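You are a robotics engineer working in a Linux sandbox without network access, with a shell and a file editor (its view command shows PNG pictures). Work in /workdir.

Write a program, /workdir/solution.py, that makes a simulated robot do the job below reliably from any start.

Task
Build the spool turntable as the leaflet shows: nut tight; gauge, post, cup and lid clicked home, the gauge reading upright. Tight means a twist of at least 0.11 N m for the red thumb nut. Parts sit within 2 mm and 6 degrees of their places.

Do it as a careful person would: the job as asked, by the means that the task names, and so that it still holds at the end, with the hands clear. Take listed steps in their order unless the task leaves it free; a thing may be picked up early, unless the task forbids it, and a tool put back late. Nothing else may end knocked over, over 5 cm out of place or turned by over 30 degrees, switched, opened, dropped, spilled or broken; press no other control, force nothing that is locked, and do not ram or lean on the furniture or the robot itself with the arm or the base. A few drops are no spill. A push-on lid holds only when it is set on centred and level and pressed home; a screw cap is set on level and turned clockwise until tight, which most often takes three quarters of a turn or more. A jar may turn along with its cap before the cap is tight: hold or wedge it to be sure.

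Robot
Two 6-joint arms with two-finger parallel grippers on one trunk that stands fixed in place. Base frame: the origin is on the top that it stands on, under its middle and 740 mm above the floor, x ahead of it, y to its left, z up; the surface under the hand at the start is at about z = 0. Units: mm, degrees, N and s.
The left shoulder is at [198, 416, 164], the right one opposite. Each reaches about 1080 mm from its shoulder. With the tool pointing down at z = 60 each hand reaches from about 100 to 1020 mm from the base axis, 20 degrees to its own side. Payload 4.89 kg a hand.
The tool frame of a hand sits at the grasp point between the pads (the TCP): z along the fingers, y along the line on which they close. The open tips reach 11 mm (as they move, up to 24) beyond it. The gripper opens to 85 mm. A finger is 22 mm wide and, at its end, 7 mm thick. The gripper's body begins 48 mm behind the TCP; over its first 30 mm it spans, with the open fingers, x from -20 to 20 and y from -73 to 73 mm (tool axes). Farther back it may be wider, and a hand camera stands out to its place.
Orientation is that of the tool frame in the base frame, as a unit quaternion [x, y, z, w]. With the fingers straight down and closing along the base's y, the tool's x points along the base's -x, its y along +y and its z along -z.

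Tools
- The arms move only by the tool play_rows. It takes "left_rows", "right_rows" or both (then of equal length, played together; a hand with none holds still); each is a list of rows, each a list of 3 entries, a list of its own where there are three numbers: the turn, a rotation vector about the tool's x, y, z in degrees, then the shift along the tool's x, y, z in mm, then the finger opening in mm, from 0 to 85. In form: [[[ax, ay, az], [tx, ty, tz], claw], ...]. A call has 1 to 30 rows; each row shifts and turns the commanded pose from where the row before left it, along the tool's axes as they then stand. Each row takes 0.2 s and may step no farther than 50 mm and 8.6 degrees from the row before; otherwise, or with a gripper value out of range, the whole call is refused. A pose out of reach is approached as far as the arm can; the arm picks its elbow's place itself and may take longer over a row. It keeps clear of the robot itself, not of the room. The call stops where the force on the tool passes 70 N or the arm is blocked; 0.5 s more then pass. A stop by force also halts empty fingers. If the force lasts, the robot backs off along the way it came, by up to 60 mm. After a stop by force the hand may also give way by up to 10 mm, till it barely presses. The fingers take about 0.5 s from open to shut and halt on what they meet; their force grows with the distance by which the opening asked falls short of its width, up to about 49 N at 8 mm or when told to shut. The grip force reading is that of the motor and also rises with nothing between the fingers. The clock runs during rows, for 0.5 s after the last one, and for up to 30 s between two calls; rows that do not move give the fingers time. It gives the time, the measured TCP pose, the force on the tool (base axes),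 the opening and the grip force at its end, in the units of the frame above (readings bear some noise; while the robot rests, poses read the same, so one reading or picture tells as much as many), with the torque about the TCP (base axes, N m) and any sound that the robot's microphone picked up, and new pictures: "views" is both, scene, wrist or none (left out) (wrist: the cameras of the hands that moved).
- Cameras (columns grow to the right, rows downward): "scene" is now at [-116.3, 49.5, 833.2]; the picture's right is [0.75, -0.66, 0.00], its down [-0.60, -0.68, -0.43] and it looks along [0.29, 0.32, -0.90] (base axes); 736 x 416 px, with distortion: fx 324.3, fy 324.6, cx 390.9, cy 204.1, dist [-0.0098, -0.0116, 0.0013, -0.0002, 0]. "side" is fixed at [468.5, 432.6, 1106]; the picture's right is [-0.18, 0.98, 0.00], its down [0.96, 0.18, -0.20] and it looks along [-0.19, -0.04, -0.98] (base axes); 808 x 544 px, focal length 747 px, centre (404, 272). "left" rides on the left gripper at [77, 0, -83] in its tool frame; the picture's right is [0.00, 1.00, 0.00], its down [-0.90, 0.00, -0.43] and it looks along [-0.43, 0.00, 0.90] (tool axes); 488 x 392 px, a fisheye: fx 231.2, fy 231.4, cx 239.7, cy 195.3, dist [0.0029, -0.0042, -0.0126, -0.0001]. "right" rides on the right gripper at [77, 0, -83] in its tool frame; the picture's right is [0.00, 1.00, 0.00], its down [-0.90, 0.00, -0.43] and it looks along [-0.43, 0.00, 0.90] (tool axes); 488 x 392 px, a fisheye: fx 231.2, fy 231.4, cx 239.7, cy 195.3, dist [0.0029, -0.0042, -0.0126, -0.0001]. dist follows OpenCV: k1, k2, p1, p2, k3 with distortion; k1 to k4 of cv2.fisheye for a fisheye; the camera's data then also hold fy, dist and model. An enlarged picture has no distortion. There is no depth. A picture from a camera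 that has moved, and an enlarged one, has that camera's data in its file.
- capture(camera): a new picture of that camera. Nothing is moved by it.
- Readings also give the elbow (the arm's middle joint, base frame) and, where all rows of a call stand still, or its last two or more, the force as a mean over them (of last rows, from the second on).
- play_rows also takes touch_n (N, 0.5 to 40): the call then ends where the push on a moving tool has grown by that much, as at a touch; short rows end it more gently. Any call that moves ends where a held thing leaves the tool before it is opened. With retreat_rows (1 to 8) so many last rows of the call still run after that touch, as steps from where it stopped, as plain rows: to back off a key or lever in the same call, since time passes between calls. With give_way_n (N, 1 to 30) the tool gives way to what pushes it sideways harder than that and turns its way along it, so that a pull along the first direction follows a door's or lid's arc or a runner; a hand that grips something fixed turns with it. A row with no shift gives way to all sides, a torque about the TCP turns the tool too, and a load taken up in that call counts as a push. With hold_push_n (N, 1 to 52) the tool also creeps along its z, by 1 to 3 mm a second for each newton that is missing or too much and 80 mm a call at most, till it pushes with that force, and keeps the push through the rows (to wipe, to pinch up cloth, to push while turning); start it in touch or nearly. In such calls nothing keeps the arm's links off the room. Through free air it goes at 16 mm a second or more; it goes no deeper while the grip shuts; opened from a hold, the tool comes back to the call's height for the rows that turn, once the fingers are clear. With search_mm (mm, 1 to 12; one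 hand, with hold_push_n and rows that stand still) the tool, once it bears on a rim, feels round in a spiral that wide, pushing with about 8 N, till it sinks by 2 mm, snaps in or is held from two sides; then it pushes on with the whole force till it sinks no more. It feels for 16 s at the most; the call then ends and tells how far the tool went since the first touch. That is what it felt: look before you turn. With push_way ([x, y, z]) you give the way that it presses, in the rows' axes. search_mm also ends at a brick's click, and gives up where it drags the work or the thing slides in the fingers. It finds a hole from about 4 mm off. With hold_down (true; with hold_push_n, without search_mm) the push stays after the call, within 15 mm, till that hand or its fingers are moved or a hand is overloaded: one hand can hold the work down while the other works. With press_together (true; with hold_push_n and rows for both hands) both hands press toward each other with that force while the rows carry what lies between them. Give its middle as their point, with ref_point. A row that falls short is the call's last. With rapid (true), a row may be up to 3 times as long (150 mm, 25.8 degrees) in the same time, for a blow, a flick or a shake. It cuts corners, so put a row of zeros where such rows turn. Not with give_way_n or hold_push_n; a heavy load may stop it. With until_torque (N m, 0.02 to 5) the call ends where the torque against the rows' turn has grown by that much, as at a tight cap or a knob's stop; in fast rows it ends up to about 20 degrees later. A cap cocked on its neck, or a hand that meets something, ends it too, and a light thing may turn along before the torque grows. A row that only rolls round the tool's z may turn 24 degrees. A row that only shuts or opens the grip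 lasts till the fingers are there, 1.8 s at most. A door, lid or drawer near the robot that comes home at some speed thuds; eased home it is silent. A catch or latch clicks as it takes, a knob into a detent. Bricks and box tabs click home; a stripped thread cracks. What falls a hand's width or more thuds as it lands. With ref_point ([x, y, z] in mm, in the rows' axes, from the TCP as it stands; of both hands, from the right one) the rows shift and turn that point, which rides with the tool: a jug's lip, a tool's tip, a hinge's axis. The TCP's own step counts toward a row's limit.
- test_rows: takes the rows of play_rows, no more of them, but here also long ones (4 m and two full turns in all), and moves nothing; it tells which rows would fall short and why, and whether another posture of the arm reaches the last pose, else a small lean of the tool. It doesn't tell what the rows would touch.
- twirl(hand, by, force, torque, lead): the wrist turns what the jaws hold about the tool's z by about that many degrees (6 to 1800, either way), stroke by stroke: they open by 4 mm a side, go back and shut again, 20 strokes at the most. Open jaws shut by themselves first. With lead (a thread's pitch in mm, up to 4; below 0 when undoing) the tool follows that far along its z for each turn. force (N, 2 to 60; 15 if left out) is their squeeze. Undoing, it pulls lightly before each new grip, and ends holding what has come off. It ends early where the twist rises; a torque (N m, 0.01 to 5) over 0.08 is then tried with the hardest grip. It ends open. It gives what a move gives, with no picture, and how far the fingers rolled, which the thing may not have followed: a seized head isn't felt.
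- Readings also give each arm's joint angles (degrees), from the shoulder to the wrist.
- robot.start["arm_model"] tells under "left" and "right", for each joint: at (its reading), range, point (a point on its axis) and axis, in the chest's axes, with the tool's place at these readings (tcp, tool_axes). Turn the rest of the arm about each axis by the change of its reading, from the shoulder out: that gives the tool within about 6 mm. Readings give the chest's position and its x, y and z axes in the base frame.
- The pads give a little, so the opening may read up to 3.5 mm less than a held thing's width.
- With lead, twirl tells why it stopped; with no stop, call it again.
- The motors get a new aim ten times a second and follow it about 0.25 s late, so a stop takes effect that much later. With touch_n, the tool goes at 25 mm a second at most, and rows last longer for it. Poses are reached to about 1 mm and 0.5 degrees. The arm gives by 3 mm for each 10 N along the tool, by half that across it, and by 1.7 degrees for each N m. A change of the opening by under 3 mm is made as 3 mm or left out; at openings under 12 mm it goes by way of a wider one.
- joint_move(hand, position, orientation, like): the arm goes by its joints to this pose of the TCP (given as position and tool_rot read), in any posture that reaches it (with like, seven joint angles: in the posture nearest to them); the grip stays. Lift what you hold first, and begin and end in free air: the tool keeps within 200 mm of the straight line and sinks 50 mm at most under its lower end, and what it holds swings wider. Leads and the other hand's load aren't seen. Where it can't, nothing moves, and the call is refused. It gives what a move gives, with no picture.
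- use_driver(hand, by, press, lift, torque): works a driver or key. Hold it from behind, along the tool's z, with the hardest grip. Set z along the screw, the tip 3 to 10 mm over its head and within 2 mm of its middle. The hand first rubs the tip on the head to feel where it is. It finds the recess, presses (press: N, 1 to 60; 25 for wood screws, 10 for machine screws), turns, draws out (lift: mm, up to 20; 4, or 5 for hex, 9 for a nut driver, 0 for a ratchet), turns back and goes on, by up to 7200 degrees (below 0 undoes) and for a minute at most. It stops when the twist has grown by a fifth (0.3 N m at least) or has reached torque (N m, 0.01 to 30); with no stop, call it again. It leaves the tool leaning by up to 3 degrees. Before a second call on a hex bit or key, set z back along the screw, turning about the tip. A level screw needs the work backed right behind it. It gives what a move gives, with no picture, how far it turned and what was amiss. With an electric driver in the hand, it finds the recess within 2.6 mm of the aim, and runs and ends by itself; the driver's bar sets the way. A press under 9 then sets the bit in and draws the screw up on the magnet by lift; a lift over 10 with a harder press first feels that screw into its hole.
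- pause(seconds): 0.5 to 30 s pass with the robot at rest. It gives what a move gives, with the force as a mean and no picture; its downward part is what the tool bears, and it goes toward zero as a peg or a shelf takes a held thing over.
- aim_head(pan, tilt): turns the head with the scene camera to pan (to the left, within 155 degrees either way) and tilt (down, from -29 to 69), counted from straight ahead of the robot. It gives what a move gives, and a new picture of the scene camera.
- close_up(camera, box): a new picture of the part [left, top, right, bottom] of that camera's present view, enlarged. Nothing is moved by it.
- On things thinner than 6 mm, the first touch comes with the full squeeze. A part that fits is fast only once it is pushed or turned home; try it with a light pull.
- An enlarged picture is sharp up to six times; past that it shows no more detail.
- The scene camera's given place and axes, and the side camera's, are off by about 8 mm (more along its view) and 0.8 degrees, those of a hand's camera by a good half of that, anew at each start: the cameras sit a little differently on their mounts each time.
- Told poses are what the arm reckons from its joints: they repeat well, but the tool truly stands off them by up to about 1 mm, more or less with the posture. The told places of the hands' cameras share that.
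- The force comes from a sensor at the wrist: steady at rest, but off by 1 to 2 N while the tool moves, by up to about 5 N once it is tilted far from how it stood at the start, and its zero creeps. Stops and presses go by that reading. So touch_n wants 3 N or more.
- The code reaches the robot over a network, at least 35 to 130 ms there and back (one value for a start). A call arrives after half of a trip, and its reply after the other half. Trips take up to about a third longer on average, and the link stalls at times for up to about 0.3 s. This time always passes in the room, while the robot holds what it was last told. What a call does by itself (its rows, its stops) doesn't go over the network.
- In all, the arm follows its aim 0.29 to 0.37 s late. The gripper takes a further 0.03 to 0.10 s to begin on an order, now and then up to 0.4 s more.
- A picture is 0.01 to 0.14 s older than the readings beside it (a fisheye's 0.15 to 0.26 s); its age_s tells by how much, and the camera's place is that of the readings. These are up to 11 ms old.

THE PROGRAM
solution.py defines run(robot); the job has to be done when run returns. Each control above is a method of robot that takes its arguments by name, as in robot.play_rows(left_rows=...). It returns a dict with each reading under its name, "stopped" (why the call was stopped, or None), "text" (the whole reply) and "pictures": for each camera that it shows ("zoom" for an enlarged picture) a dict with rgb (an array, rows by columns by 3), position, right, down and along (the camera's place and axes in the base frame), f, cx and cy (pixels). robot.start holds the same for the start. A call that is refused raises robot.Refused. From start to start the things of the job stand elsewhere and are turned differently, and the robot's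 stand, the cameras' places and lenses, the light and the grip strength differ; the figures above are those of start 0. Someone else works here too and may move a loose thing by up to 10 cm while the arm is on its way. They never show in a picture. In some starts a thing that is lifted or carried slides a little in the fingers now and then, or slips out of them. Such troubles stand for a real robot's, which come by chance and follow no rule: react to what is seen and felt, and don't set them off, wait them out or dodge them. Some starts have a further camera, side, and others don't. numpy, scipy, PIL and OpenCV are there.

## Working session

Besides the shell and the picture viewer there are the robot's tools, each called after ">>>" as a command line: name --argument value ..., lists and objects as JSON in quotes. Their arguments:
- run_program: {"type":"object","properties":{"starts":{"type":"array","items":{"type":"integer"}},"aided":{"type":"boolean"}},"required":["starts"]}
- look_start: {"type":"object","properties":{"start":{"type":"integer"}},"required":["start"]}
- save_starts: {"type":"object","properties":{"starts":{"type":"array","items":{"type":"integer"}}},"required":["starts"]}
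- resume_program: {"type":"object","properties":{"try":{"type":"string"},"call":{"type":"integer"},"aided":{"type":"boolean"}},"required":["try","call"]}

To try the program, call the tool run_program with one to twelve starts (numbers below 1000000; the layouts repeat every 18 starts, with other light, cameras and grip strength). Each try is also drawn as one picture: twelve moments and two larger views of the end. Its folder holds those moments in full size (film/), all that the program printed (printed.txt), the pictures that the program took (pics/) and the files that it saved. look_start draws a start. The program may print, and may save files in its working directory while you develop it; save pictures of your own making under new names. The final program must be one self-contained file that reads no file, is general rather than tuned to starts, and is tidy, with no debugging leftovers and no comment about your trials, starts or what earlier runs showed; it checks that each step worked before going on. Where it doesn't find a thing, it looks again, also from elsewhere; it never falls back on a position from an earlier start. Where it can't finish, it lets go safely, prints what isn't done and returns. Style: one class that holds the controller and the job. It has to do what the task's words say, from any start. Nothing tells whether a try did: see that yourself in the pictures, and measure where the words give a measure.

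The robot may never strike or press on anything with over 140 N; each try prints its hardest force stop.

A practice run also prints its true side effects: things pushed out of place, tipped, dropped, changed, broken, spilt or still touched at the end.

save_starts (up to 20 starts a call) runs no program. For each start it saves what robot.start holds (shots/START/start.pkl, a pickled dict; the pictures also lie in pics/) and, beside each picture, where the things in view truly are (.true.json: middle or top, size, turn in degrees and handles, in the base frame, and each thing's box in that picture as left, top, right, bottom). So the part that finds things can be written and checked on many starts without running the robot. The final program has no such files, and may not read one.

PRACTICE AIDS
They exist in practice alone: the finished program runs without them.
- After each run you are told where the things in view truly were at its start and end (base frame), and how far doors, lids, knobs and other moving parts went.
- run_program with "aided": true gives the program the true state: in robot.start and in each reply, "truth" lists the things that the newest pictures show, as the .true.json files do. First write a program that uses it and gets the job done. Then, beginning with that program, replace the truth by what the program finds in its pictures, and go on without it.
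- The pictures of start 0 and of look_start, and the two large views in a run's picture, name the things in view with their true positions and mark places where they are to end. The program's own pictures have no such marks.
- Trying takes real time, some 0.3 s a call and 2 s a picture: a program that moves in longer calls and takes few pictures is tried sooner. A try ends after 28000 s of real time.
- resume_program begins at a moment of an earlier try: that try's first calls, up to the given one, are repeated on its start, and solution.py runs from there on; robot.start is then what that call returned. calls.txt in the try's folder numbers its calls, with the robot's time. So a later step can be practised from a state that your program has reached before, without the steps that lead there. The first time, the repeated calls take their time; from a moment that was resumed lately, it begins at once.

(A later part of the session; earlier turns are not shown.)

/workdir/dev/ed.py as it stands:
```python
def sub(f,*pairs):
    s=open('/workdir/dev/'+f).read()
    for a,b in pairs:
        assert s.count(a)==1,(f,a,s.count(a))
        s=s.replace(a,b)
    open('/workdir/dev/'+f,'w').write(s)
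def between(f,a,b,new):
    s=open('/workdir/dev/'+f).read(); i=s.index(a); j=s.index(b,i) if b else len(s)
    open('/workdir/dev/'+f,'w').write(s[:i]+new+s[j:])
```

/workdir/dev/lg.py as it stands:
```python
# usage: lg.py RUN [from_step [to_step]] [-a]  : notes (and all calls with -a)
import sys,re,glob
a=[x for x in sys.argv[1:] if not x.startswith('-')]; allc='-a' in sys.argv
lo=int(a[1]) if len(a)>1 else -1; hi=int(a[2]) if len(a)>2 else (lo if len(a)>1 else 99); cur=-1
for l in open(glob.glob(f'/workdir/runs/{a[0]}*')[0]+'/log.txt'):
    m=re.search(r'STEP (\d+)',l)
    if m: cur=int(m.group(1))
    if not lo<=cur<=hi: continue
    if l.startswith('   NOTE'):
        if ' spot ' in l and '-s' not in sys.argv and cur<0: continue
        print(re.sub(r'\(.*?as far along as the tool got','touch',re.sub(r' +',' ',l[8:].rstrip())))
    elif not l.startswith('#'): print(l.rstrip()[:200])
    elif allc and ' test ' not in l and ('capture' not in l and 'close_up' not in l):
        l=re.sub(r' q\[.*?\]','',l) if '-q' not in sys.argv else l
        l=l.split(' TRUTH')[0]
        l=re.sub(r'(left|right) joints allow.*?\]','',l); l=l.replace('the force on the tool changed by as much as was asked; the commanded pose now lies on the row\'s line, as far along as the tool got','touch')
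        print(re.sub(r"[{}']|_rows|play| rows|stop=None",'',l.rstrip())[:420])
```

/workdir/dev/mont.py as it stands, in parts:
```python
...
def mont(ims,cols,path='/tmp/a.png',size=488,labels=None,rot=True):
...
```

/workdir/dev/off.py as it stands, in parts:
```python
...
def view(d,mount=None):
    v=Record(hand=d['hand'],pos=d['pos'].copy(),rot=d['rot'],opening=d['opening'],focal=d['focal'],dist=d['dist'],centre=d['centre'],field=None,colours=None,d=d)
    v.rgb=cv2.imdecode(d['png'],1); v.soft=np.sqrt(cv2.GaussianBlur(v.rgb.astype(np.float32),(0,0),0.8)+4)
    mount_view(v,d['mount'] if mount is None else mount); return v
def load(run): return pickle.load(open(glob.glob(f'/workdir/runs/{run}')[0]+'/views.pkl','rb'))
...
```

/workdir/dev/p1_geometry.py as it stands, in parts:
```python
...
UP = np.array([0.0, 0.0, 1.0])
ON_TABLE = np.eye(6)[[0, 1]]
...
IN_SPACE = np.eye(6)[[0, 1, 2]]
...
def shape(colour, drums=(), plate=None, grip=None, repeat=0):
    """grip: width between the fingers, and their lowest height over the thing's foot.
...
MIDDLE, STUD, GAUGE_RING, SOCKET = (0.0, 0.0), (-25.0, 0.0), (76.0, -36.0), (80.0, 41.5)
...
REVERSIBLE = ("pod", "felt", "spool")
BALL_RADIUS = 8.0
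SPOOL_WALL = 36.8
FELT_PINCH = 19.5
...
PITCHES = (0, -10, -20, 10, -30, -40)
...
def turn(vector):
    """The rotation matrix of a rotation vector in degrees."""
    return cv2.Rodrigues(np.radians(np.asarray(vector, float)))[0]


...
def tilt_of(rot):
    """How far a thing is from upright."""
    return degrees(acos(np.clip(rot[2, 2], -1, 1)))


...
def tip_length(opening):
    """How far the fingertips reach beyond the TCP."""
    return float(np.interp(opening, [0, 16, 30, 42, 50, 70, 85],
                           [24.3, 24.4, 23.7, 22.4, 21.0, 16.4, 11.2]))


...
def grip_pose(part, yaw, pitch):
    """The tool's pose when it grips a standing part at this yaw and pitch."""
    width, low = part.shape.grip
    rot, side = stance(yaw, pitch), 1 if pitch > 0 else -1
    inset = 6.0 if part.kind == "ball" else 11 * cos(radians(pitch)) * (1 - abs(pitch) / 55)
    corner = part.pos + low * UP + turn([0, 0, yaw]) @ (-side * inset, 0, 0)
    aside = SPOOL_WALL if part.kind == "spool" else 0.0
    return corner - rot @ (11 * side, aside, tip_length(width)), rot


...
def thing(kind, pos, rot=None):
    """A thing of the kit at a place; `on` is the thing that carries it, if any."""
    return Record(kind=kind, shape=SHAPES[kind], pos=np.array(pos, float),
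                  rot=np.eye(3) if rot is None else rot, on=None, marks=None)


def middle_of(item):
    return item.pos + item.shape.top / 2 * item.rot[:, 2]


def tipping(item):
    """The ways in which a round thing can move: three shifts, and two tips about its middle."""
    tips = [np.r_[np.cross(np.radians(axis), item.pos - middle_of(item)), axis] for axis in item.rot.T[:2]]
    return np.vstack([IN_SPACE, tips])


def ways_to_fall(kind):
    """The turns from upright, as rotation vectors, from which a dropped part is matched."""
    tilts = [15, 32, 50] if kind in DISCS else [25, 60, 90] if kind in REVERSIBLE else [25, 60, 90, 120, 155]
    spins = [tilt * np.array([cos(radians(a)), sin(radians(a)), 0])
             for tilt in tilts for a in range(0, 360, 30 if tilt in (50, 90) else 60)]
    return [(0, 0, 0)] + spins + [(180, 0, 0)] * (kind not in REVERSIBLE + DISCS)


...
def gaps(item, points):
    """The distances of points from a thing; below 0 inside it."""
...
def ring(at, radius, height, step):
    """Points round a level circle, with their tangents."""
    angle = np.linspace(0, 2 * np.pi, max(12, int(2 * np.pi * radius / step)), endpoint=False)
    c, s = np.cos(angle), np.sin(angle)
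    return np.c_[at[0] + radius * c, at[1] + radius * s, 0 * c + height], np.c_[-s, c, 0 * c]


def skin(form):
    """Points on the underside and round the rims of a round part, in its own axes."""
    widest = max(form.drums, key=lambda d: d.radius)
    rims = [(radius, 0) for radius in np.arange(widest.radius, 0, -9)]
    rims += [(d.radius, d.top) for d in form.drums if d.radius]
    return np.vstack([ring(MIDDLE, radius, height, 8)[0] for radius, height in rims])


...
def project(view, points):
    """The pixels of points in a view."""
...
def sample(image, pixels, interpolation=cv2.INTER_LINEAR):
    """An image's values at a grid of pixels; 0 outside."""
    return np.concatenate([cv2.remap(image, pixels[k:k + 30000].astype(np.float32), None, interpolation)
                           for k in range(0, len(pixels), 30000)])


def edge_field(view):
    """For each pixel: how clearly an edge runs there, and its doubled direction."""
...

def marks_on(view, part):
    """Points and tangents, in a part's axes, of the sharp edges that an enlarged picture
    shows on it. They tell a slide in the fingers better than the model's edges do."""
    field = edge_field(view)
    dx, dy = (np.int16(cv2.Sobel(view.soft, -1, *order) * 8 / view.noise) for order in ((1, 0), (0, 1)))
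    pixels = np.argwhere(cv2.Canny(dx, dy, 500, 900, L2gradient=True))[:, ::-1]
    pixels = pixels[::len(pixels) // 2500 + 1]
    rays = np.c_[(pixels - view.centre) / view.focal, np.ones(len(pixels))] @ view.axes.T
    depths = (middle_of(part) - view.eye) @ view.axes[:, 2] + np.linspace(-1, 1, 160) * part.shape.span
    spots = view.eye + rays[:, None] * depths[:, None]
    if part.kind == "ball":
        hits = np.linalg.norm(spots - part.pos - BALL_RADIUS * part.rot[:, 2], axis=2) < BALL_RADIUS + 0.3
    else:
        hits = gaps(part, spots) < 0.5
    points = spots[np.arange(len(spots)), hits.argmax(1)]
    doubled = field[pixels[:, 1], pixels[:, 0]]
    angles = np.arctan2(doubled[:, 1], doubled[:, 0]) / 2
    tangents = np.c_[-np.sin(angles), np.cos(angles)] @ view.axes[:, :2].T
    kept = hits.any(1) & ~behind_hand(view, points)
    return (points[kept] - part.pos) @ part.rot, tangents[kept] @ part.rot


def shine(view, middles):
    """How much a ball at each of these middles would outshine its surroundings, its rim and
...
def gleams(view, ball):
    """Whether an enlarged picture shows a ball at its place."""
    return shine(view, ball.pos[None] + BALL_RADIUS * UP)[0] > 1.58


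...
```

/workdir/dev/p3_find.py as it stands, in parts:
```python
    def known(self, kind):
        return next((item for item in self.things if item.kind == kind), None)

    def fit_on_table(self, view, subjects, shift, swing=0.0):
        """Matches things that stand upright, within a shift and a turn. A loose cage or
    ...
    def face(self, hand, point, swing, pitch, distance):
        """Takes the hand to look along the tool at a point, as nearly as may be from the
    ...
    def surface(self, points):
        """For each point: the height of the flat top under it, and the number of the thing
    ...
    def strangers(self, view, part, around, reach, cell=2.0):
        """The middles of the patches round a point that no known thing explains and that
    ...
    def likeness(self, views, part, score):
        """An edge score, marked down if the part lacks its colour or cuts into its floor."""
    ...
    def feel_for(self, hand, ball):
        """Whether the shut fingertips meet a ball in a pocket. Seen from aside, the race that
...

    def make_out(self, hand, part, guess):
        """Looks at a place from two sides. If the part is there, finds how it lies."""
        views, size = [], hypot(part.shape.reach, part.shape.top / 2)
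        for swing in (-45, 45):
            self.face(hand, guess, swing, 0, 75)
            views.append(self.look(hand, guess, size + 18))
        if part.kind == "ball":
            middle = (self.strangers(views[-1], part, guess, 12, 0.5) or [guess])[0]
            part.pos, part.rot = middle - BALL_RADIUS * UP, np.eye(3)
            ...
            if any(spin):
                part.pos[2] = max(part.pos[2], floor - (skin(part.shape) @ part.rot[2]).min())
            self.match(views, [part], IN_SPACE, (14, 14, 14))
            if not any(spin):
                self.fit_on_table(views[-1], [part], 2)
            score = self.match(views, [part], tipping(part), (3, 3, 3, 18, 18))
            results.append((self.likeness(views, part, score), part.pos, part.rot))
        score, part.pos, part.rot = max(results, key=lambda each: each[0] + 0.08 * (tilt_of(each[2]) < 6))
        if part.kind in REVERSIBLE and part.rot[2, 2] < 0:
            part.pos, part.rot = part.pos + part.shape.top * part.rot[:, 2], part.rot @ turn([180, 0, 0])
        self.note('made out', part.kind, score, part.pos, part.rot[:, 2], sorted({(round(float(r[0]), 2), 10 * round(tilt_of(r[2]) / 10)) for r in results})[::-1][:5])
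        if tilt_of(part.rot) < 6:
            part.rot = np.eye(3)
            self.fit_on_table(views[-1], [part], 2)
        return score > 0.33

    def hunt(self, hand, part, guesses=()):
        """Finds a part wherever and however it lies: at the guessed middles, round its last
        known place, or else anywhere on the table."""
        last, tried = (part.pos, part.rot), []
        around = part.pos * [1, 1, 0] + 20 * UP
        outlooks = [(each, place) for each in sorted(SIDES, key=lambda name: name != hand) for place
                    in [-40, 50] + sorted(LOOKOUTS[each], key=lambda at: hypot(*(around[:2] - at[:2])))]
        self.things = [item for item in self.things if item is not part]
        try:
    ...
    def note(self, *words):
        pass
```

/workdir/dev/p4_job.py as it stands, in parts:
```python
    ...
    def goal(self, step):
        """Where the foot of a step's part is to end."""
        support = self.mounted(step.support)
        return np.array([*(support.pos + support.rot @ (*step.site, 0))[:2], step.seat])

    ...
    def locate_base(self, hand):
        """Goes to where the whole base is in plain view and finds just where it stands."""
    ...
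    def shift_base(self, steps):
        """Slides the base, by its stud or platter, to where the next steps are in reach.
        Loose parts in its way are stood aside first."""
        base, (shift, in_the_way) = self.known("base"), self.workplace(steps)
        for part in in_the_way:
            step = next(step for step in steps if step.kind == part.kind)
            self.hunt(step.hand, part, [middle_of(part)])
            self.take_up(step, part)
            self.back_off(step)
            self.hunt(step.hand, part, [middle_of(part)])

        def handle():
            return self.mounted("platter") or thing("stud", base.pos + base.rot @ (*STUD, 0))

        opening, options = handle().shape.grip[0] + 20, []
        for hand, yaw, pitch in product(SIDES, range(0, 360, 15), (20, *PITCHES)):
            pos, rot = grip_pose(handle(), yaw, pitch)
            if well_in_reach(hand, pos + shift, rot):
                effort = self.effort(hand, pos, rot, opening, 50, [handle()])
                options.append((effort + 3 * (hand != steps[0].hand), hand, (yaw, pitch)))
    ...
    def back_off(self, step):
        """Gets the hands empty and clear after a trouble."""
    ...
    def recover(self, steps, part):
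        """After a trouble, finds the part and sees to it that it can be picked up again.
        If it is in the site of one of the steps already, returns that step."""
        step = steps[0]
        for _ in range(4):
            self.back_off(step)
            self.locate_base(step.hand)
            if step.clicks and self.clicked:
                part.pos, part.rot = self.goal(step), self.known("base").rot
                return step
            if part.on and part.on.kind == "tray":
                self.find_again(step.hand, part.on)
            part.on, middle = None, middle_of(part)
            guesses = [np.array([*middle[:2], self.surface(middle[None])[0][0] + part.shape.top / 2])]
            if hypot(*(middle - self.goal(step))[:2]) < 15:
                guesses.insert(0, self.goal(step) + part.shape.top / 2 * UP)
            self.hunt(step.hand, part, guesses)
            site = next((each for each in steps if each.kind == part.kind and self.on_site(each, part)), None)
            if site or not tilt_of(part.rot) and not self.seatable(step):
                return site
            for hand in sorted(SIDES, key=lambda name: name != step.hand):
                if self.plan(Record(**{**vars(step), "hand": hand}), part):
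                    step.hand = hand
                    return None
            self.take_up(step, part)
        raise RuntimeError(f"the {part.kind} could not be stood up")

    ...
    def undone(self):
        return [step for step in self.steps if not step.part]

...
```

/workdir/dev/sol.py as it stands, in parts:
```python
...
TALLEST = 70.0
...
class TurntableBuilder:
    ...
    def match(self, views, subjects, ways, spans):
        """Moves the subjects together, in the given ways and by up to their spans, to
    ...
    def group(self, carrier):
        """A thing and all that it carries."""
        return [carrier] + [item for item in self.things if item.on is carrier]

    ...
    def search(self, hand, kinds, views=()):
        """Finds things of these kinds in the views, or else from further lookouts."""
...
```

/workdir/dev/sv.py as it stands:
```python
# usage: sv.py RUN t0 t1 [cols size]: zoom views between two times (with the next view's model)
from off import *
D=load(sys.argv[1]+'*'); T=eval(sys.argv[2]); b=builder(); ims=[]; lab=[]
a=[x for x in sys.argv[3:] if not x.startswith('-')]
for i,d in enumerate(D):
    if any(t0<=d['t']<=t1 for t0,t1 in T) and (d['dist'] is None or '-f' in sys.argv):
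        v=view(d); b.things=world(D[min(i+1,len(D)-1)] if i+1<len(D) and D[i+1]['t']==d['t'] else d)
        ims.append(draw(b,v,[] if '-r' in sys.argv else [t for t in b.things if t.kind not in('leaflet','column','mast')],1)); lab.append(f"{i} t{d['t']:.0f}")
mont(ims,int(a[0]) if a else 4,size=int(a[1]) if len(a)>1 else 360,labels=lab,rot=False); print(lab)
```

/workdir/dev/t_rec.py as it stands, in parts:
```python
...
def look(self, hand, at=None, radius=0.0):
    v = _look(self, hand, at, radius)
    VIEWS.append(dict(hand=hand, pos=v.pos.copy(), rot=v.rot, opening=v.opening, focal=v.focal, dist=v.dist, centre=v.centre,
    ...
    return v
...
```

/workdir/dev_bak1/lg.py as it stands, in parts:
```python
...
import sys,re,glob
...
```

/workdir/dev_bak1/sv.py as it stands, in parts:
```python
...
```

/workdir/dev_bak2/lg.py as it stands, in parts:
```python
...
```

```bash
cd /workdir/dev; python3 lg.py 038_start118 10 | grep -v "stranger\| base \|outlook\|support\|placed" | cut -c1-190 | head -34; echo; python3 lg.py 038_start13 7 | grep -v "stranger\| base \|outlook\|support\|placed\|^ at" | cut -c1-190 | head -24; grep -n "passe[sd] 70\|over 70\|70 N" ../runs/038_start13/log.txt | cut -c1-330 | head -3; grep -c "felt for" ../runs/038*/log.txt
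```

```text
#515 959s STEP 10 ball
#515 959s plan ball (45, 0) 5.06
#520 969s sight ball 0.43 True [-0.14 0.69 0. ] -0.0
#524 976s grip ball 16.0 39.2 [ 0.5 -1. -1. ] [-0.24 0.22 0.12]
#526 985s TROUBLE the ball slipped INJECTED 0.92
 at mount_next:1914 > insert:1711 > take_aim:1695 > travel:837 > glide:2051 RuntimeError
#541 1007s made out ball 0.0 [257.25 423.15 12. ] [array([0.97]), array([1.01])]
#548 1018s made out ball 0.29 [162.73 496.69 0. ] [array([3.31]), array([3.59])]
#548 1018s plan ball (30, -40) 49.1
#558 1026s plan ball (30, -40) 49.1
#561 1034s sight ball 0.31 True [-0.12 0.03 0. ] -0.0
#565 1041s grip ball 0.0 28.8 [ 2.3 0.6 10.1] [0.9 0.95 3.15]
#565 1041s TROUBLE the fingers did not close on the ball
 at mount_next:1913 > pick:1674 > grasp:1603 RuntimeError
#595 1068s made out ball 0.33 [158.92 493.22 0. ] [array([3.25]), array([3.74])]
#595 1068s plan ball (0, -40) 49.24
#605 1075s plan ball (0, -40) 49.24
#617 1075s TROUBLE no clear way for the left hand
 at mount_next:1913 > pick:1669 > hover_over:1663 > travel:840 LookupError
#629 1094s made out ball 0.29 [157.51 492.79 0. ] [array([2.22]), array([2.08])]
#629 1094s plan ball (30, -40) 53.1
#640 1103s plan ball (30, -40) 53.1
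#643 1112s sight ball 0.35 True [1.64 0.39 0. ] -0.0
#647 1118s grip ball 0.0 29.0 [ 1.5 0.1 10. ] [0.97 1.39 2.75]
#647 1118s TROUBLE the fingers did not close on the ball
 at mount_next:1913 > pick:1674 > grasp:1603 RuntimeError
#662 1145s made out ball 0.35 [157.06 486.83 0. ] [array([3.57]), array([3.61])]
#662 1145s plan ball (30, -40) 55.1
#673 1153s plan ball (30, -40) 55.1
#676 1162s sight ball 0.39 True [-0.13 0.28 0. ] -0.0
#680 1168s grip ball 0.0 29.1 [1.7 1.1 7.7] [-0.22 0.76 2.65]
#680 1168s TROUBLE the fingers did not close on the ball
 at mount_next:1913 > pick:1674 > grasp:1603 RuntimeError
#696 1196s made out ball 0.35 [151.76 483.18 0. ] [array([3.5]), array([3.72])]

#384 745s STEP 7 ball
#384 745s plan ball (60, 0) 5.5
#388 754s sight ball 0.47 True [-0.72 -1.35 0. ] -0.0
#392 761s grip ball 16.0 44.1 [0.8 1. 1.6] [ 0.12 0.43 -0.31]
#394 769s TROUBLE the ball slipped INJECTED 0.96
#409 791s made out ball 0.08 [406.41 455.13 21. ] [array([0.65]), array([0.66])]
#415 802s made out ball 0.47 [406.39 499.1 12. ] [array([3.02]), array([3.1])]
#415 802s plan ball (45, 10) 18.6
#422 808s plan ball (45, 10) 18.89
#425 816s sight ball 0.4 True [-2.08 -1.57 0. ] -0.0
#429 823s grip ball 0.0 34.3 [ 0.1 -0.4 15.5] [0.87 0.25 4.95]
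#429 823s TROUBLE the fingers did not close on the ball
#444 846s made out ball 0.51 [409.87 497.85 12. ] [array([2.94]), array([3.21])]
#444 846s plan ball (225, -20) 35.97
#451 852s plan ball (225, -20) 36.32
#454 862s sight ball 0.54 True [0.21 0.15 0. ] -0.0
#458 868s grip ball 0.0 34.7 [-0.7 0.7 5.2] [-0.24 -1.06 7.7 ]
#458 868s TROUBLE the fingers did not close on the ball
#474 894s made out ball 0.53 [407.68 500.94 12. ] [array([2.46]), array([3.49])]
#474 894s plan ball (45, -10) 38.97
#481 901s plan ball (45, -10) 39.02
#484 908s sight ball 0.45 True [-0.21 -0.09 0. ] -0.0
#488 915s grip ball 15.7 43.4 [0.2 0.3 1.2] [0.35 0.37 0.35]
#497 928s lowered None 3.18 [0.6 0.9 0.4]
../runs/038_start109/log.txt:0
../runs/038_start115/log.txt:0
../runs/038_start116/log.txt:0
../runs/038_start117/log.txt:1
../runs/038_start118/log.txt:0
../runs/038_start13/log.txt:0
```

```bash
cd /workdir/dev; python3 sv.py 038_start115 "[(422,433),(488,497),(550,561),(620,630)]" 4 280 -r; grep "stop=stopped" ../runs/038_start13/log.txt | grep -v "as much as was asked\|twist\|search\|sank" | sed -E 's/q\[[^]]*\]//; s/ TRUTH.*//' | cut -c1-360 | head -4
```

```text
['59 t426', '60 t432', '63 t491', '64 t496', '67 t555', '68 t560', '71 t624', '72 t629']
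#457 866.9 play_rows {'left_rows': '3 rows, claw 0.0'} -> [407.2, 494.2, 51.9] F[-0.5, 0.9, 9.2] T[-0.3, 0.15, -0.07] w0.0 g34.8  stop=stopped in row 3 (left hand): the force on the tool passed its limit at 78 N (the readings are from after the stop); the commanded pose is now the measured one left joints allow a turn about the tool's z of: [0.0, -340.0] | s
```

View /tmp/a.png

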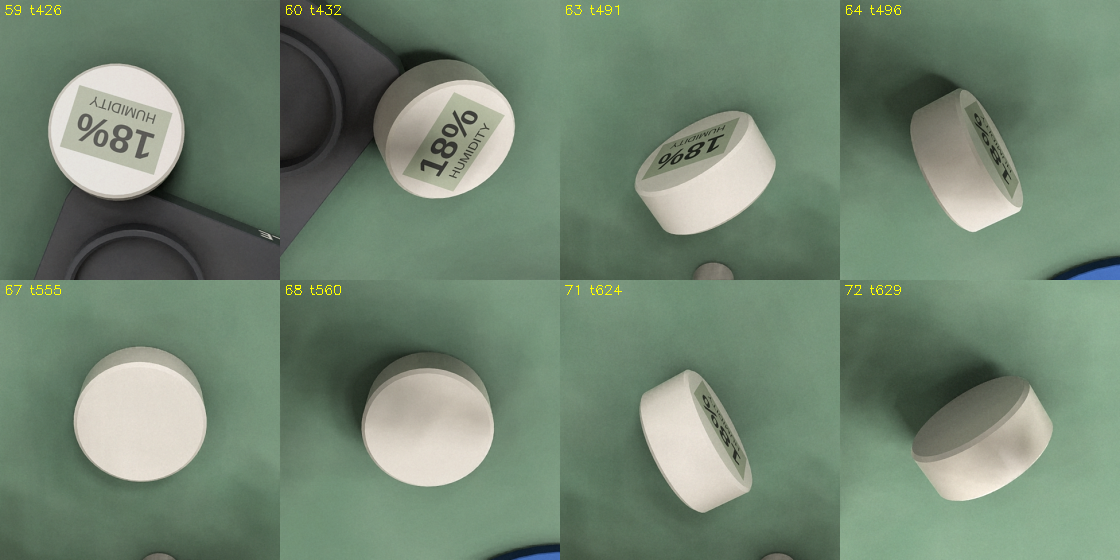

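```bash
cd /workdir/dev; python3 - <<'E'
import re,glob,ast
for f in sorted(glob.glob('/workdir/runs/03[5-8]*/log.txt')):
    out=[]
    for l in open(f):
        m=re.search(r'(\d+)s made out (lid|nut|cup|post|gauge|felt|spool|platter|race) (\S+) \[(.*?)\] \[(.*?)\] (\[.*\])',l)
        if m and float(m.group(3))>.33:
            alt=ast.literal_eval(m.group(6)); t=round(__import__('math').degrees(__import__('math').acos(max(-1,min(1,float(m.group(5).split()[2]))))))
            o=next(((s,a) for s,a in alt if abs(a-t)>60),None)
            out.append(f"{m.group(1)}:{m.group(2)} {t}° {m.group(3)}"+(f"/{o[0]}" if o else ''))
    if out and '115' not in f and '116' not in f: print(f.split('/')[3], ', '.join(out))
E
```

```text
035_start0 786:platter 8° 0.85, 844:platter 0° 0.82, 897:platter 0° 0.81, 1258:cup 0° 0.84/0.69, 1415:lid 180° 0.63/0.47, 1510:lid 180° 0.82/0.65, 1569:lid 180° 0.83/0.66, 1626:lid 180° 0.82/0.65, 1702:lid 180° 0.83/0.67, 1774:lid 90° 0.67/0.36, 1836:lid 0° 0.75/0.78, 1954:spool 0° 0.81
035_start3 1013:platter 8° 0.84, 1067:platter 0° 0.84, 1166:nut 0° 0.85/0.81, 1476:cup 0° 0.82/0.67, 1630:lid 180° 0.78/0.62, 1703:lid 89° 0.7, 1768:lid 0° 0.74/0.76, 1872:spool 0° 0.76
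035_start4 769:platter 11° 0.76, 824:platter 0° 0.75, 1168:cup 8° 0.5/0.39, 1233:cup 0° 0.75/0.58, 1303:cup 0° 0.75/0.6, 1464:lid 0° 0.59/0.62, 1577:spool 0° 0.73
035_start7 854:platter 0° 0.8, 1214:cup 0° 0.74/0.62, 1378:lid 180° 0.72/0.57, 1431:lid 180° 0.73/0.58, 1483:lid 180° 0.74/0.58, 1534:lid 180° 0.71/0.58, 1585:lid 180° 0.71/0.58, 1635:lid 180° 0.72/0.57, 1683:lid 180° 0.71/0.57, 1731:lid 180° 0.73/0.58, 1780:lid 180° 0.73/0.58
035_start9 1455:platter 0° 0.68, 1803:cup 0° 0.7/0.57, 1942:lid 0° 0.44/0.46, 1978:lid 0° 0.41/0.42, 2050:lid 0° 0.54/0.56, 2163:spool 0° 0.65
036_start0 348:gauge 0° 0.81/0.85, 544:race 0° 0.85, 1432:nut 0° 0.85/0.81
036_start10 1089:platter 23° 0.81, 1146:platter 0° 0.79, 1257:nut 0° 0.78/0.72, 1516:post 0° 0.81/0.67, 1660:felt 0° 0.71/0.11, 1769:lid 0° 0.68/0.71, 1877:spool 0° 0.69
036_start11 434:gauge 0° 0.83/0.87, 1179:nut 0° 0.85/0.83, 1249:nut 0° 0.82/0.78, 1532:post 89° 0.76/0.25, 1599:post 0° 0.75/0.33, 1720:cup 0° 0.76/0.63, 1844:felt 0° 0.81/0.37
036_start7 453:race 0° 0.83
037_start109 533:gauge 0° 0.7/0.77, 706:race 31° 0.77, 773:race 0° 0.87, 847:race 0° 0.85, 1947:felt 0° 0.57
037_start113 552:race 35° 0.73, 616:race 0° 0.81, 1485:felt 14° 0.42/0.01, 1518:felt 0° 0.7/0.26, 1675:spool 0° 0.7
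037_start114 350:gauge 0° 0.81/0.86, 1050:nut 89° 0.71, 1126:nut 0° 0.81/0.76, 1406:post 162° 0.41/0.37, 1470:post 90° 0.67, 1530:post 0° 0.76/0.3, 1735:lid 0° 0.7/0.73, 1884:spool 0° 0.71
037_start13 565:race 0° 0.81, 1216:platter 16° 0.74, 1290:platter 0° 0.8, 1426:nut 0° 0.83/0.77, 1752:cup 0° 0.8/0.66, 1928:lid 0° 0.69/0.72
037_start16 607:gauge 0° 0.73/0.79, 1333:platter 24° 0.61, 1386:platter 0° 0.58, 1492:nut 160° 0.44/0.44, 1617:nut 89° 0.64/0.31, 1678:nut 0° 0.73/0.69, 2152:spool 0° 0.4
037_start7 447:race 0° 0.79, 1320:platter 0° 0.83, 1705:cup 0° 0.77/0.64, 1822:felt 0° 0.74/0.28, 1938:lid 153° 0.72/0.72, 2004:lid 89° 0.64/0.36, 2071:lid 0° 0.69/0.73, 2215:spool 8° 0.74, 2283:spool 0° 0.81
038_start109 625:gauge 180° 0.78/0.7, 688:gauge 89° 0.53, 752:gauge 0° 0.71/0.78, 914:race 37° 0.74, 981:race 0° 0.88, 2002:felt 0° 0.6/0.18
038_start117 349:gauge 150° 0.65/0.49, 417:gauge 0° 0.68/0.74, 575:race 44° 0.75, 639:race 0° 0.84
038_start118 493:gauge 0° 0.73/0.79, 671:race 0° 0.84
038_start13 371:gauge 0° 0.8/0.86, 1273:platter 0° 0.74, 1689:felt 0° 0.76, 1810:lid 0° 0.67/0.69, 1951:spool 0° 0.76
```

```bash
cd /workdir/dev; python3 - <<'E'
from off import *
L=[('035_start0',1510),('035_start0',1774),('035_start0',1836),('037_start7',1938),('037_start7',2004),('037_start16',1492),('037_start16',1617),('037_start16',1678),('037_start114',1050),('037_start114',1406)]
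ims=[];lab=[]
for run,t in L:
    D=load(run); i=max(k for k,d in enumerate(D) if d['dist'] is None and d['t']<t+.6)
    for j in (i-1,i):
        im=view(D[j]).rgb; h=im.shape[0]; im=im[h//6:-h//6,h//6:-h//6].astype('f4'); ims.append(np.clip(im*230/np.percentile(im,99.5),0,255).astype('u1')); lab.append(f'{run[-3:]} {t}')
mont(ims,5,size=220,labels=lab,rot=False)
E
```

```text
(no output)
```

View /tmp/a.png

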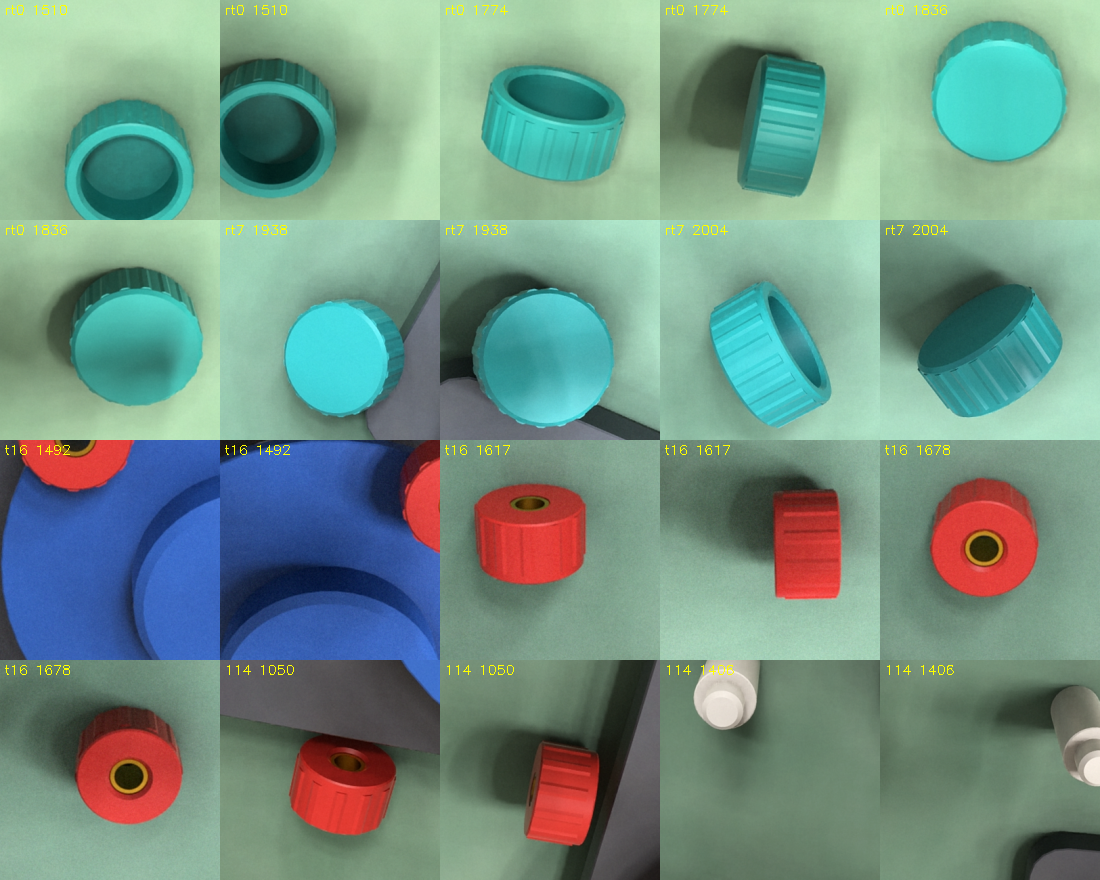

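```bash
cd /workdir/dev; python3 - <<'E'
from off import *
ims=[];lab=[]
for run in ('037_start16','037_start114'):
    D=load(run); L=open(f'/workdir/runs/{run}/log.txt').read()
    for t in sorted({int(t) for t in re.findall(r'(\d+)s sight nut',L)})[::2]+[int(t) for t in re.findall(r'(\d+)s made out nut',L)][-1:]:
        i=next(k for k,d in enumerate(D) if d['dist'] is None and abs(d['t']-t)<.6)
        im=view(D[i]).rgb; h=im.shape[0]; im=im[h//4:-h//4,h//4:-h//4].astype('f4'); ims.append(np.clip(im*230/np.percentile(im,99.5),0,255).astype('u1')); lab.append(f'{run[-3:]} {t}')
mont(ims,6,size=200,labels=lab,rot=False)
E
```

```text
(no output)
```

View /tmp/a.png

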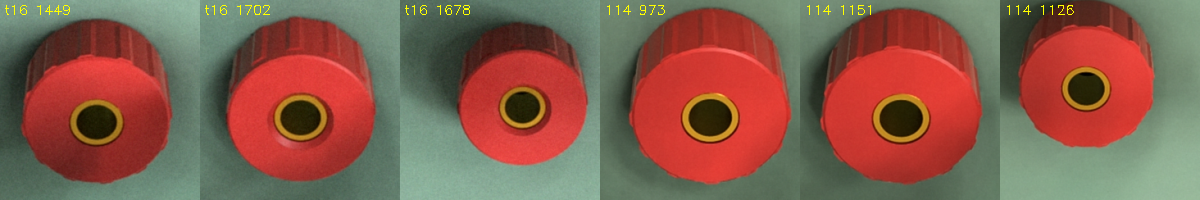

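```bash
cd /workdir/dev; python3 - <<'E'
from ed import *
sub('p1_geometry.py',
('BALL_RADIUS = 8.0\n','''TELLTALES = {"gauge": (6.0, 17.2), "lid": (11.3, 0.0), "nut": (5.1, 0.0)}
BALL_RADIUS = 8.0
'''),
('def tipping(item):','''def turned_over(item):
    return thing(item.kind, item.pos + item.shape.top * item.rot[:, 2], item.rot @ turn([180, 0, 0]))


def tipping(item):'''),
('def marks_on(view, part):','''def telltale(view, part):
    """The evidence that a part is this way round: one of its faces has print or a rim on
    a certain ring, while the other is plain there."""
    radius, height = TELLTALES[part.kind]
    points = ring(MIDDLE, radius, height, 0.5)[0] @ part.rot.T + part.pos
    toward = (view.eye - part.pos) @ part.rot[:, 2] / np.linalg.norm(view.eye - part.pos)
    edginess = np.linalg.norm(sample(edge_field(view), project(view, points)[None]), axis=2).mean()
    return (edginess - 0.2) * max(0.0, (toward if height else -toward) - 0.25)


def marks_on(view, part):'''),
)
sub('p3_find.py',
("""        if part.kind in REVERSIBLE and part.rot[2, 2] < 0:
            part.pos, part.rot = part.pos + part.shape.top * part.rot[:, 2], part.rot @ turn([180, 0, 0])
""","""        other = turned_over(part)
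        if (part.kind in REVERSIBLE and part.rot[2, 2] < 0 or part.kind in TELLTALES
                and sum(telltale(view, other) - telltale(view, part) for view in views) > 0):
            part.pos, part.rot = other.pos, other.rot
"""))
E
./build.sh t_rec.py t_run.py t_drop.py; cat > tt_t.py <<'E'
from off import *
import ast
ims=[];lab=[]
for f in sorted(glob.glob('/workdir/runs/03[5-8]*/log.txt')):
    run=f.split('/')[3]; D=None; seen=set()
    for l in open(f):
        m=re.search(r'(\d+)s made out (lid|nut|gauge) (\S+) \[(.*?)\] \[(.*?)\] (\[.*\])',l)
        if m and float(m.group(3))>.33:
            t,kind=int(m.group(1)),m.group(2); ax=np.array(m.group(5).split(),float); ax/=np.linalg.norm(ax)
            key=(kind,round(degrees(acos(ax[2]))/20))
            if key in seen or key[1]==0 and kind!='nut' and len(ims)%3: continue
            seen.add(key); D=D or load(run); i=max(k for k,d in enumerate(D) if d['dist'] is None and d['t']<t+.6)
            V=[view(D[i-1]),view(D[i])]; p=thing(kind,np.array(m.group(4).split(),float),Rotation.align_vectors([ax],[UP])[0].as_matrix() if ax[2]>-.999 else turn([180,0,0])); o=turned_over(p)
            e=sum(telltale(v,p)-telltale(v,o) for v in V); ax=ax if e>0 else -ax
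            v=max(V,key=lambda v:abs((v.eye-p.pos)@ax)); c=project(v,middle_of(p)); r=1.3*v.focal[0]*p.shape.reach/np.linalg.norm(v.eye-p.pos)
            im=cv2.getRectSubPix(v.rgb,(int(2*r),int(2*r)),tuple(map(float,c))).astype('f4'); ims.append(np.clip(im*230/np.percentile(im,99.5),0,255).astype('u1'))
            lab.append(f"{'TOP' if (v.eye-p.pos)@ax>0 else 'UNDER'} {abs(e):.2f}")
mont(ims,10,size=118,labels=lab,rot=False)
E
python3 tt_t.py
```

```text
(no output)
```

View /tmp/a.png

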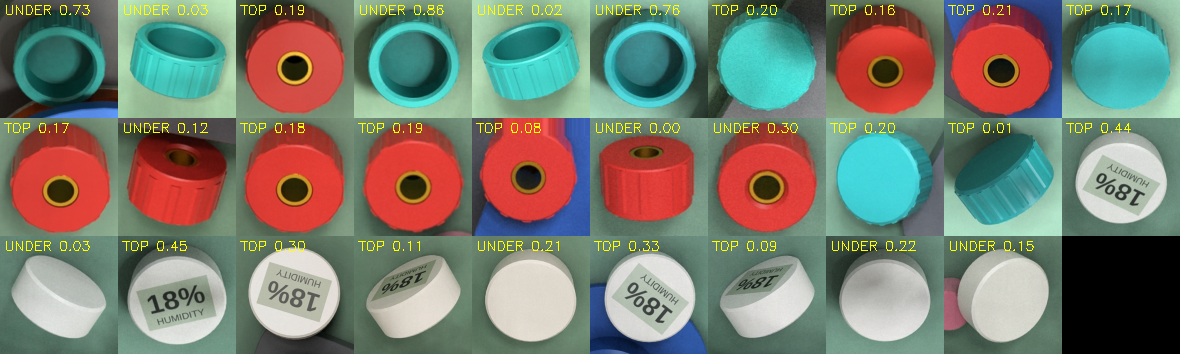

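```bash
cd /workdir/dev; python3 - <<'E'
from ed import *
between('p3_find.py','    def make_out(self,','    def hunt(self','''    def look_from_two_sides(self, hand, part, point):
        views = []
        for swing in (-45, 45):
            self.face(hand, point, swing, 0, 75)
            views.append(self.look(hand, point, hypot(part.shape.reach, part.shape.top / 2) + 18))
        return views

    def make_out_ball(self, hand, ball, guess):
        """Whether a ball lies near a point; if so, finds just where."""
        views = self.look_from_two_sides(hand, ball, guess)
        middle = (self.strangers(views[-1], ball, guess, 12, 0.5) or [guess])[0]
        ball.pos, ball.rot = middle - BALL_RADIUS * UP, np.eye(3)
        self.match(views, [ball], IN_SPACE, (4, 4, 4))
        ball.pos[2] = self.surface(ball.pos[None])[0][0]
        score = self.match(views, [ball], ON_TABLE, (2, 2))
        self.note('made out', ball.kind, score, ball.pos, [shine(view, ball.pos[None] + 8 * UP) for view in views])
        for pocket in (self.goal(step) for step in self.undone() if step.kind == "ball"):
            if hypot(*(ball.pos - pocket)[:2]) < 6:
                ball.pos = pocket
                return self.feel_for(hand, ball)
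        return score > 0.2 and all(gleams(view, ball) for view in views)

    def best_lie(self, views, part, guess):
        """Matches a part near a point from all the ways it may have fallen; keeps the best."""
        results, floor = [], self.surface(guess[None])[0][0]
        for spin in ways_to_fall(part.kind):
            part.rot = turn(spin)
            part.pos = guess - part.shape.top / 2 * part.rot[:, 2]
            if any(spin):
                part.pos[2] = max(part.pos[2], floor - (skin(part.shape) @ part.rot[2]).min())
            self.match(views, [part], IN_SPACE, (14, 14, 14))
            if not any(spin):
                self.fit_on_table(views[-1], [part], 2)
            score = self.match(views, [part], tipping(part), (3, 3, 3, 18, 18))
            results.append((self.likeness(views, part, score), part.pos, part.rot))
        score, part.pos, part.rot = max(results, key=lambda each: each[0] + 0.08 * (tilt_of(each[2]) < 6))
        self.note('made out', part.kind, score, part.pos, part.rot[:, 2], sorted({(round(float(r[0]), 2), 10 * round(tilt_of(r[2]) / 10)) for r in results})[::-1][:5])
        return score

    def make_out(self, hand, part, guess):
        """Whether a part lies near a point; if so, finds just where and how."""
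        if part.kind == "ball":
            return self.make_out_ball(hand, part, guess)
        for _ in range(2):
            views = self.look_from_two_sides(hand, part, guess)
            score = self.best_lie(views, part, guess)
            if score < 0.2 or np.linalg.norm(middle_of(part) - guess) < 12 + part.shape.reach / 4:
                break
            guess = middle_of(part)
        other = turned_over(part)
        if (part.kind in REVERSIBLE and part.rot[2, 2] < 0 or part.kind in TELLTALES
                and sum(telltale(view, other) - telltale(view, part) for view in views) > 0):
            part.pos, part.rot = other.pos, other.rot
            self.note('turned over')
        if tilt_of(part.rot) < 6:
            part.rot = np.eye(3)
            self.fit_on_table(views[-1], [part], 2)
        return score > 0.33

''')
sub('p1_geometry.py',
("""    inset = 6.0 if part.kind == "ball" else 11 * cos(radians(pitch)) * (1 - abs(pitch) / 55)
""","""    inset = 11 * cos(radians(pitch)) * (1 - abs(pitch) / 55)
    if part.kind == "ball":
        inset, low = 6 - abs(pitch) / 7, low if part.on else low / 2
"""))
sub('p4_job.py',
("""            self.back_off(step)
            self.locate_base(step.hand)
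            if step.clicks""","""            self.back_off(step)
            part.pos = part.pos - max(0, middle_of(part)[2] - TALLEST + 10) * UP
            self.locate_base(step.hand)
            if step.clicks"""),
("""            self.hunt(step.hand, part, guesses)
            site""","""            self.hunt(step.hand, part, guesses)
            if part.kind == "ball" and gaps(self.known("tray"), part.pos + 2 * UP) < -1:
                part.on = self.known("tray")
            site"""))
E
./build.sh t_rec.py t_run.py t_drop.py; python3 - <<'E'
from off import *
t=thing('tray',(0,0,0)); print(gaps(t,np.array([46,23,7.])),gaps(t,np.array([23,0,7.])),gaps(t,np.array([23,0,2.])))
b=thing('ball',(0,0,0))
for on in (None,t):
  b.on=on
  for p in PITCHES:
    pos,rot=grip_pose(b,0,p); c=(b.pos+8*UP-pos)@rot; print(p,round(tip_length(16)-c[2],1),round(11-abs(c[0]),1),end=' | ')
  print()
E
```

```text
-2.0 2.0 -2.0
0 5.5 6.0 | -10 4.6 5.5 | -20 4.1 4.8 | 10 4.6 5.5 | -30 3.9 4.2 | -40 4.0 3.8 | 
0 3.0 6.0 | -10 2.2 5.0 | -20 1.7 4.0 | 10 2.2 5.0 | -30 1.7 3.0 | -40 2.1 2.1 | 
```

```bash
cd /workdir/dev && ls && wc -l p*.py && cat build.sh && cat t_run.py t_drop.py | head -150
```

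```text
balls.py
base.py
build.sh
cal.py
dims.py
ed.py
feat_t.py
g.py
geo.py
gl_t.py
gl_t2.py
h.py
lay.py
lf.py
lf2.py
lg.py
meas.py
mo_t.py
mont.py
mv.py
off.py
p1_geometry.py
p2_core.py
p3_find.py
p4_job.py
patch_t.py
pl.py
resume.py
rt_t.py
shine_t.py
si_t.py
sol.py
str_t.py
sv.py
t_cal.py
t_drop.py
t_nut.py
t_rec.py
t_run.py
t_spool.py
t_survey.py
tr.py
tt_t.py
vw.py
   667 p1_geometry.py
   324 p2_core.py
   376 p3_find.py
   615 p4_job.py
    21 patch_t.py
    16 pl.py
  2019 total
#!/bin/bash
# usage: build.sh [tail files]
cd /workdir/dev; cat p[0-9]_*.py > /workdir/dev/sol.py; cat sol.py "$@" > /workdir/solution.py; python3 -m py_compile /workdir/solution.py

SNAPS = {}
def snap(self, number):
    d = {k: v for k, v in vars(self).items() if k not in ('robot', 'state', 'troubles')}
    d['lens'] = {h: {k: (v if k != 'rgb' else np.zeros(v.shape[:2] + (0,))) for k, v in l.items()} for h, l in self.lens.items()}
    for t in self.things: t.shape = None
    SNAPS[number] = (COUNT[0], pickle.dumps(d))
    for t in self.things: t.shape = SHAPES[t.kind]
    self.note('STEP', number, STEPS[number].kind if number < len(STEPS) else '')
    if number >= STOP: raise SystemExit
    self.number = number; self.began = self.state['time_s']
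TurntableBuilder.snap = snap
RESUME = None
STOP = 99
def run(robot):
    try:
        if RESUME:
            import base64
            b = TurntableBuilder.__new__(TurntableBuilder)
            vars(b).update(pickle.loads(base64.b64decode(RESUME[2]))); b.robot, b.state = Spy(robot), robot.start
            b.troubles = (RuntimeError, LookupError, robot.Refused)
            COUNT[0] = RESUME[1]; b.__dict__.setdefault("walls", np.array([610., 1020.])); b.clicked = False; b.tried = []
            for t in b.things: t.shape = SHAPES[t.kind]; t.marks = None
            if 'steps' not in vars(b):
                b.steps = [Record(**vars(s), part=None) for s in STEPS]
                for s in b.steps[:RESUME[0]]: s.part = min((t for t in b.things if t.kind == s.kind and t.on is b.known('base')), key=lambda t: np.linalg.norm(t.pos - b.goal(s)))
            b.run(RESUME[0])
        else:
            b = TurntableBuilder(robot)
            b.run()
    except SystemExit: pass
    except Exception as e:
        import traceback; LOG.append(traceback.format_exc()); print('FAILED', repr(e)[:200])
    finally:
        print('troubles:', TROUBLES, 'cpu', round(time.process_time()))
        dump(); pickle.dump(SNAPS, open('snaps.pkl', 'wb'))

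import random
DROPS = None
CHANCE = 0.5
SEED = 0
_glide = TurntableBuilder.glide
def glide(self, hand, path, pace=40.0):
    global DROPS
    if DROPS is None:
        rng = random.Random(int(self.robot.start['pictures']['left']['rgb'].sum()) + SEED)
        DROPS = {n: rng.uniform(0.15, 1.0) for n in range(18) if rng.random() < CHANCE * (0.6 if 5 <= n <= 10 else 1)}
    if self.held and pace == 16 and self.number in DROPS:
        share = DROPS.pop(self.number)
        poses, steps = [self.aim[hand]] + list(path), []
        for (pos, rot), (next_pos, next_rot) in zip(poses, poses[1:]):
            spin = turn_between(rot, next_rot)
            count = int(max(np.linalg.norm(next_pos - pos) / pace, np.linalg.norm(spin) / 8)) + 1
            steps += [(pos + (next_pos - pos) * k / count, rot @ turn(spin * k / count)) for k in range(1, count + 1)]
        k = int(share * (len(steps) - 1)); steps = (steps + [steps[-1]] * 3)[:k + 3]
        if len(steps) > 30:
            self.play(hand, steps[:-30], pace=50); k -= len(steps) - 30; steps = steps[-30:]
        rows = self.rows(hand, steps)
        for row in rows[k:]: row[2] = float(min(85, self.state[hand + '_width'] + 8))
        self.call('play_rows', **{hand + '_rows': rows}); self.aim[hand] = steps[-1]; self.opening[hand] = rows[-1][2]
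        TROUBLES_IN.append(self.number)
        raise RuntimeError(f"the {self.let_go().kind} slipped INJECTED {share:.2f}")
    return _glide(self, hand, path, pace)
TurntableBuilder.glide = glide
TROUBLES_IN = []
_dump = dump
def dump():
    print('dropped at steps', TROUBLES_IN); _dump()
```

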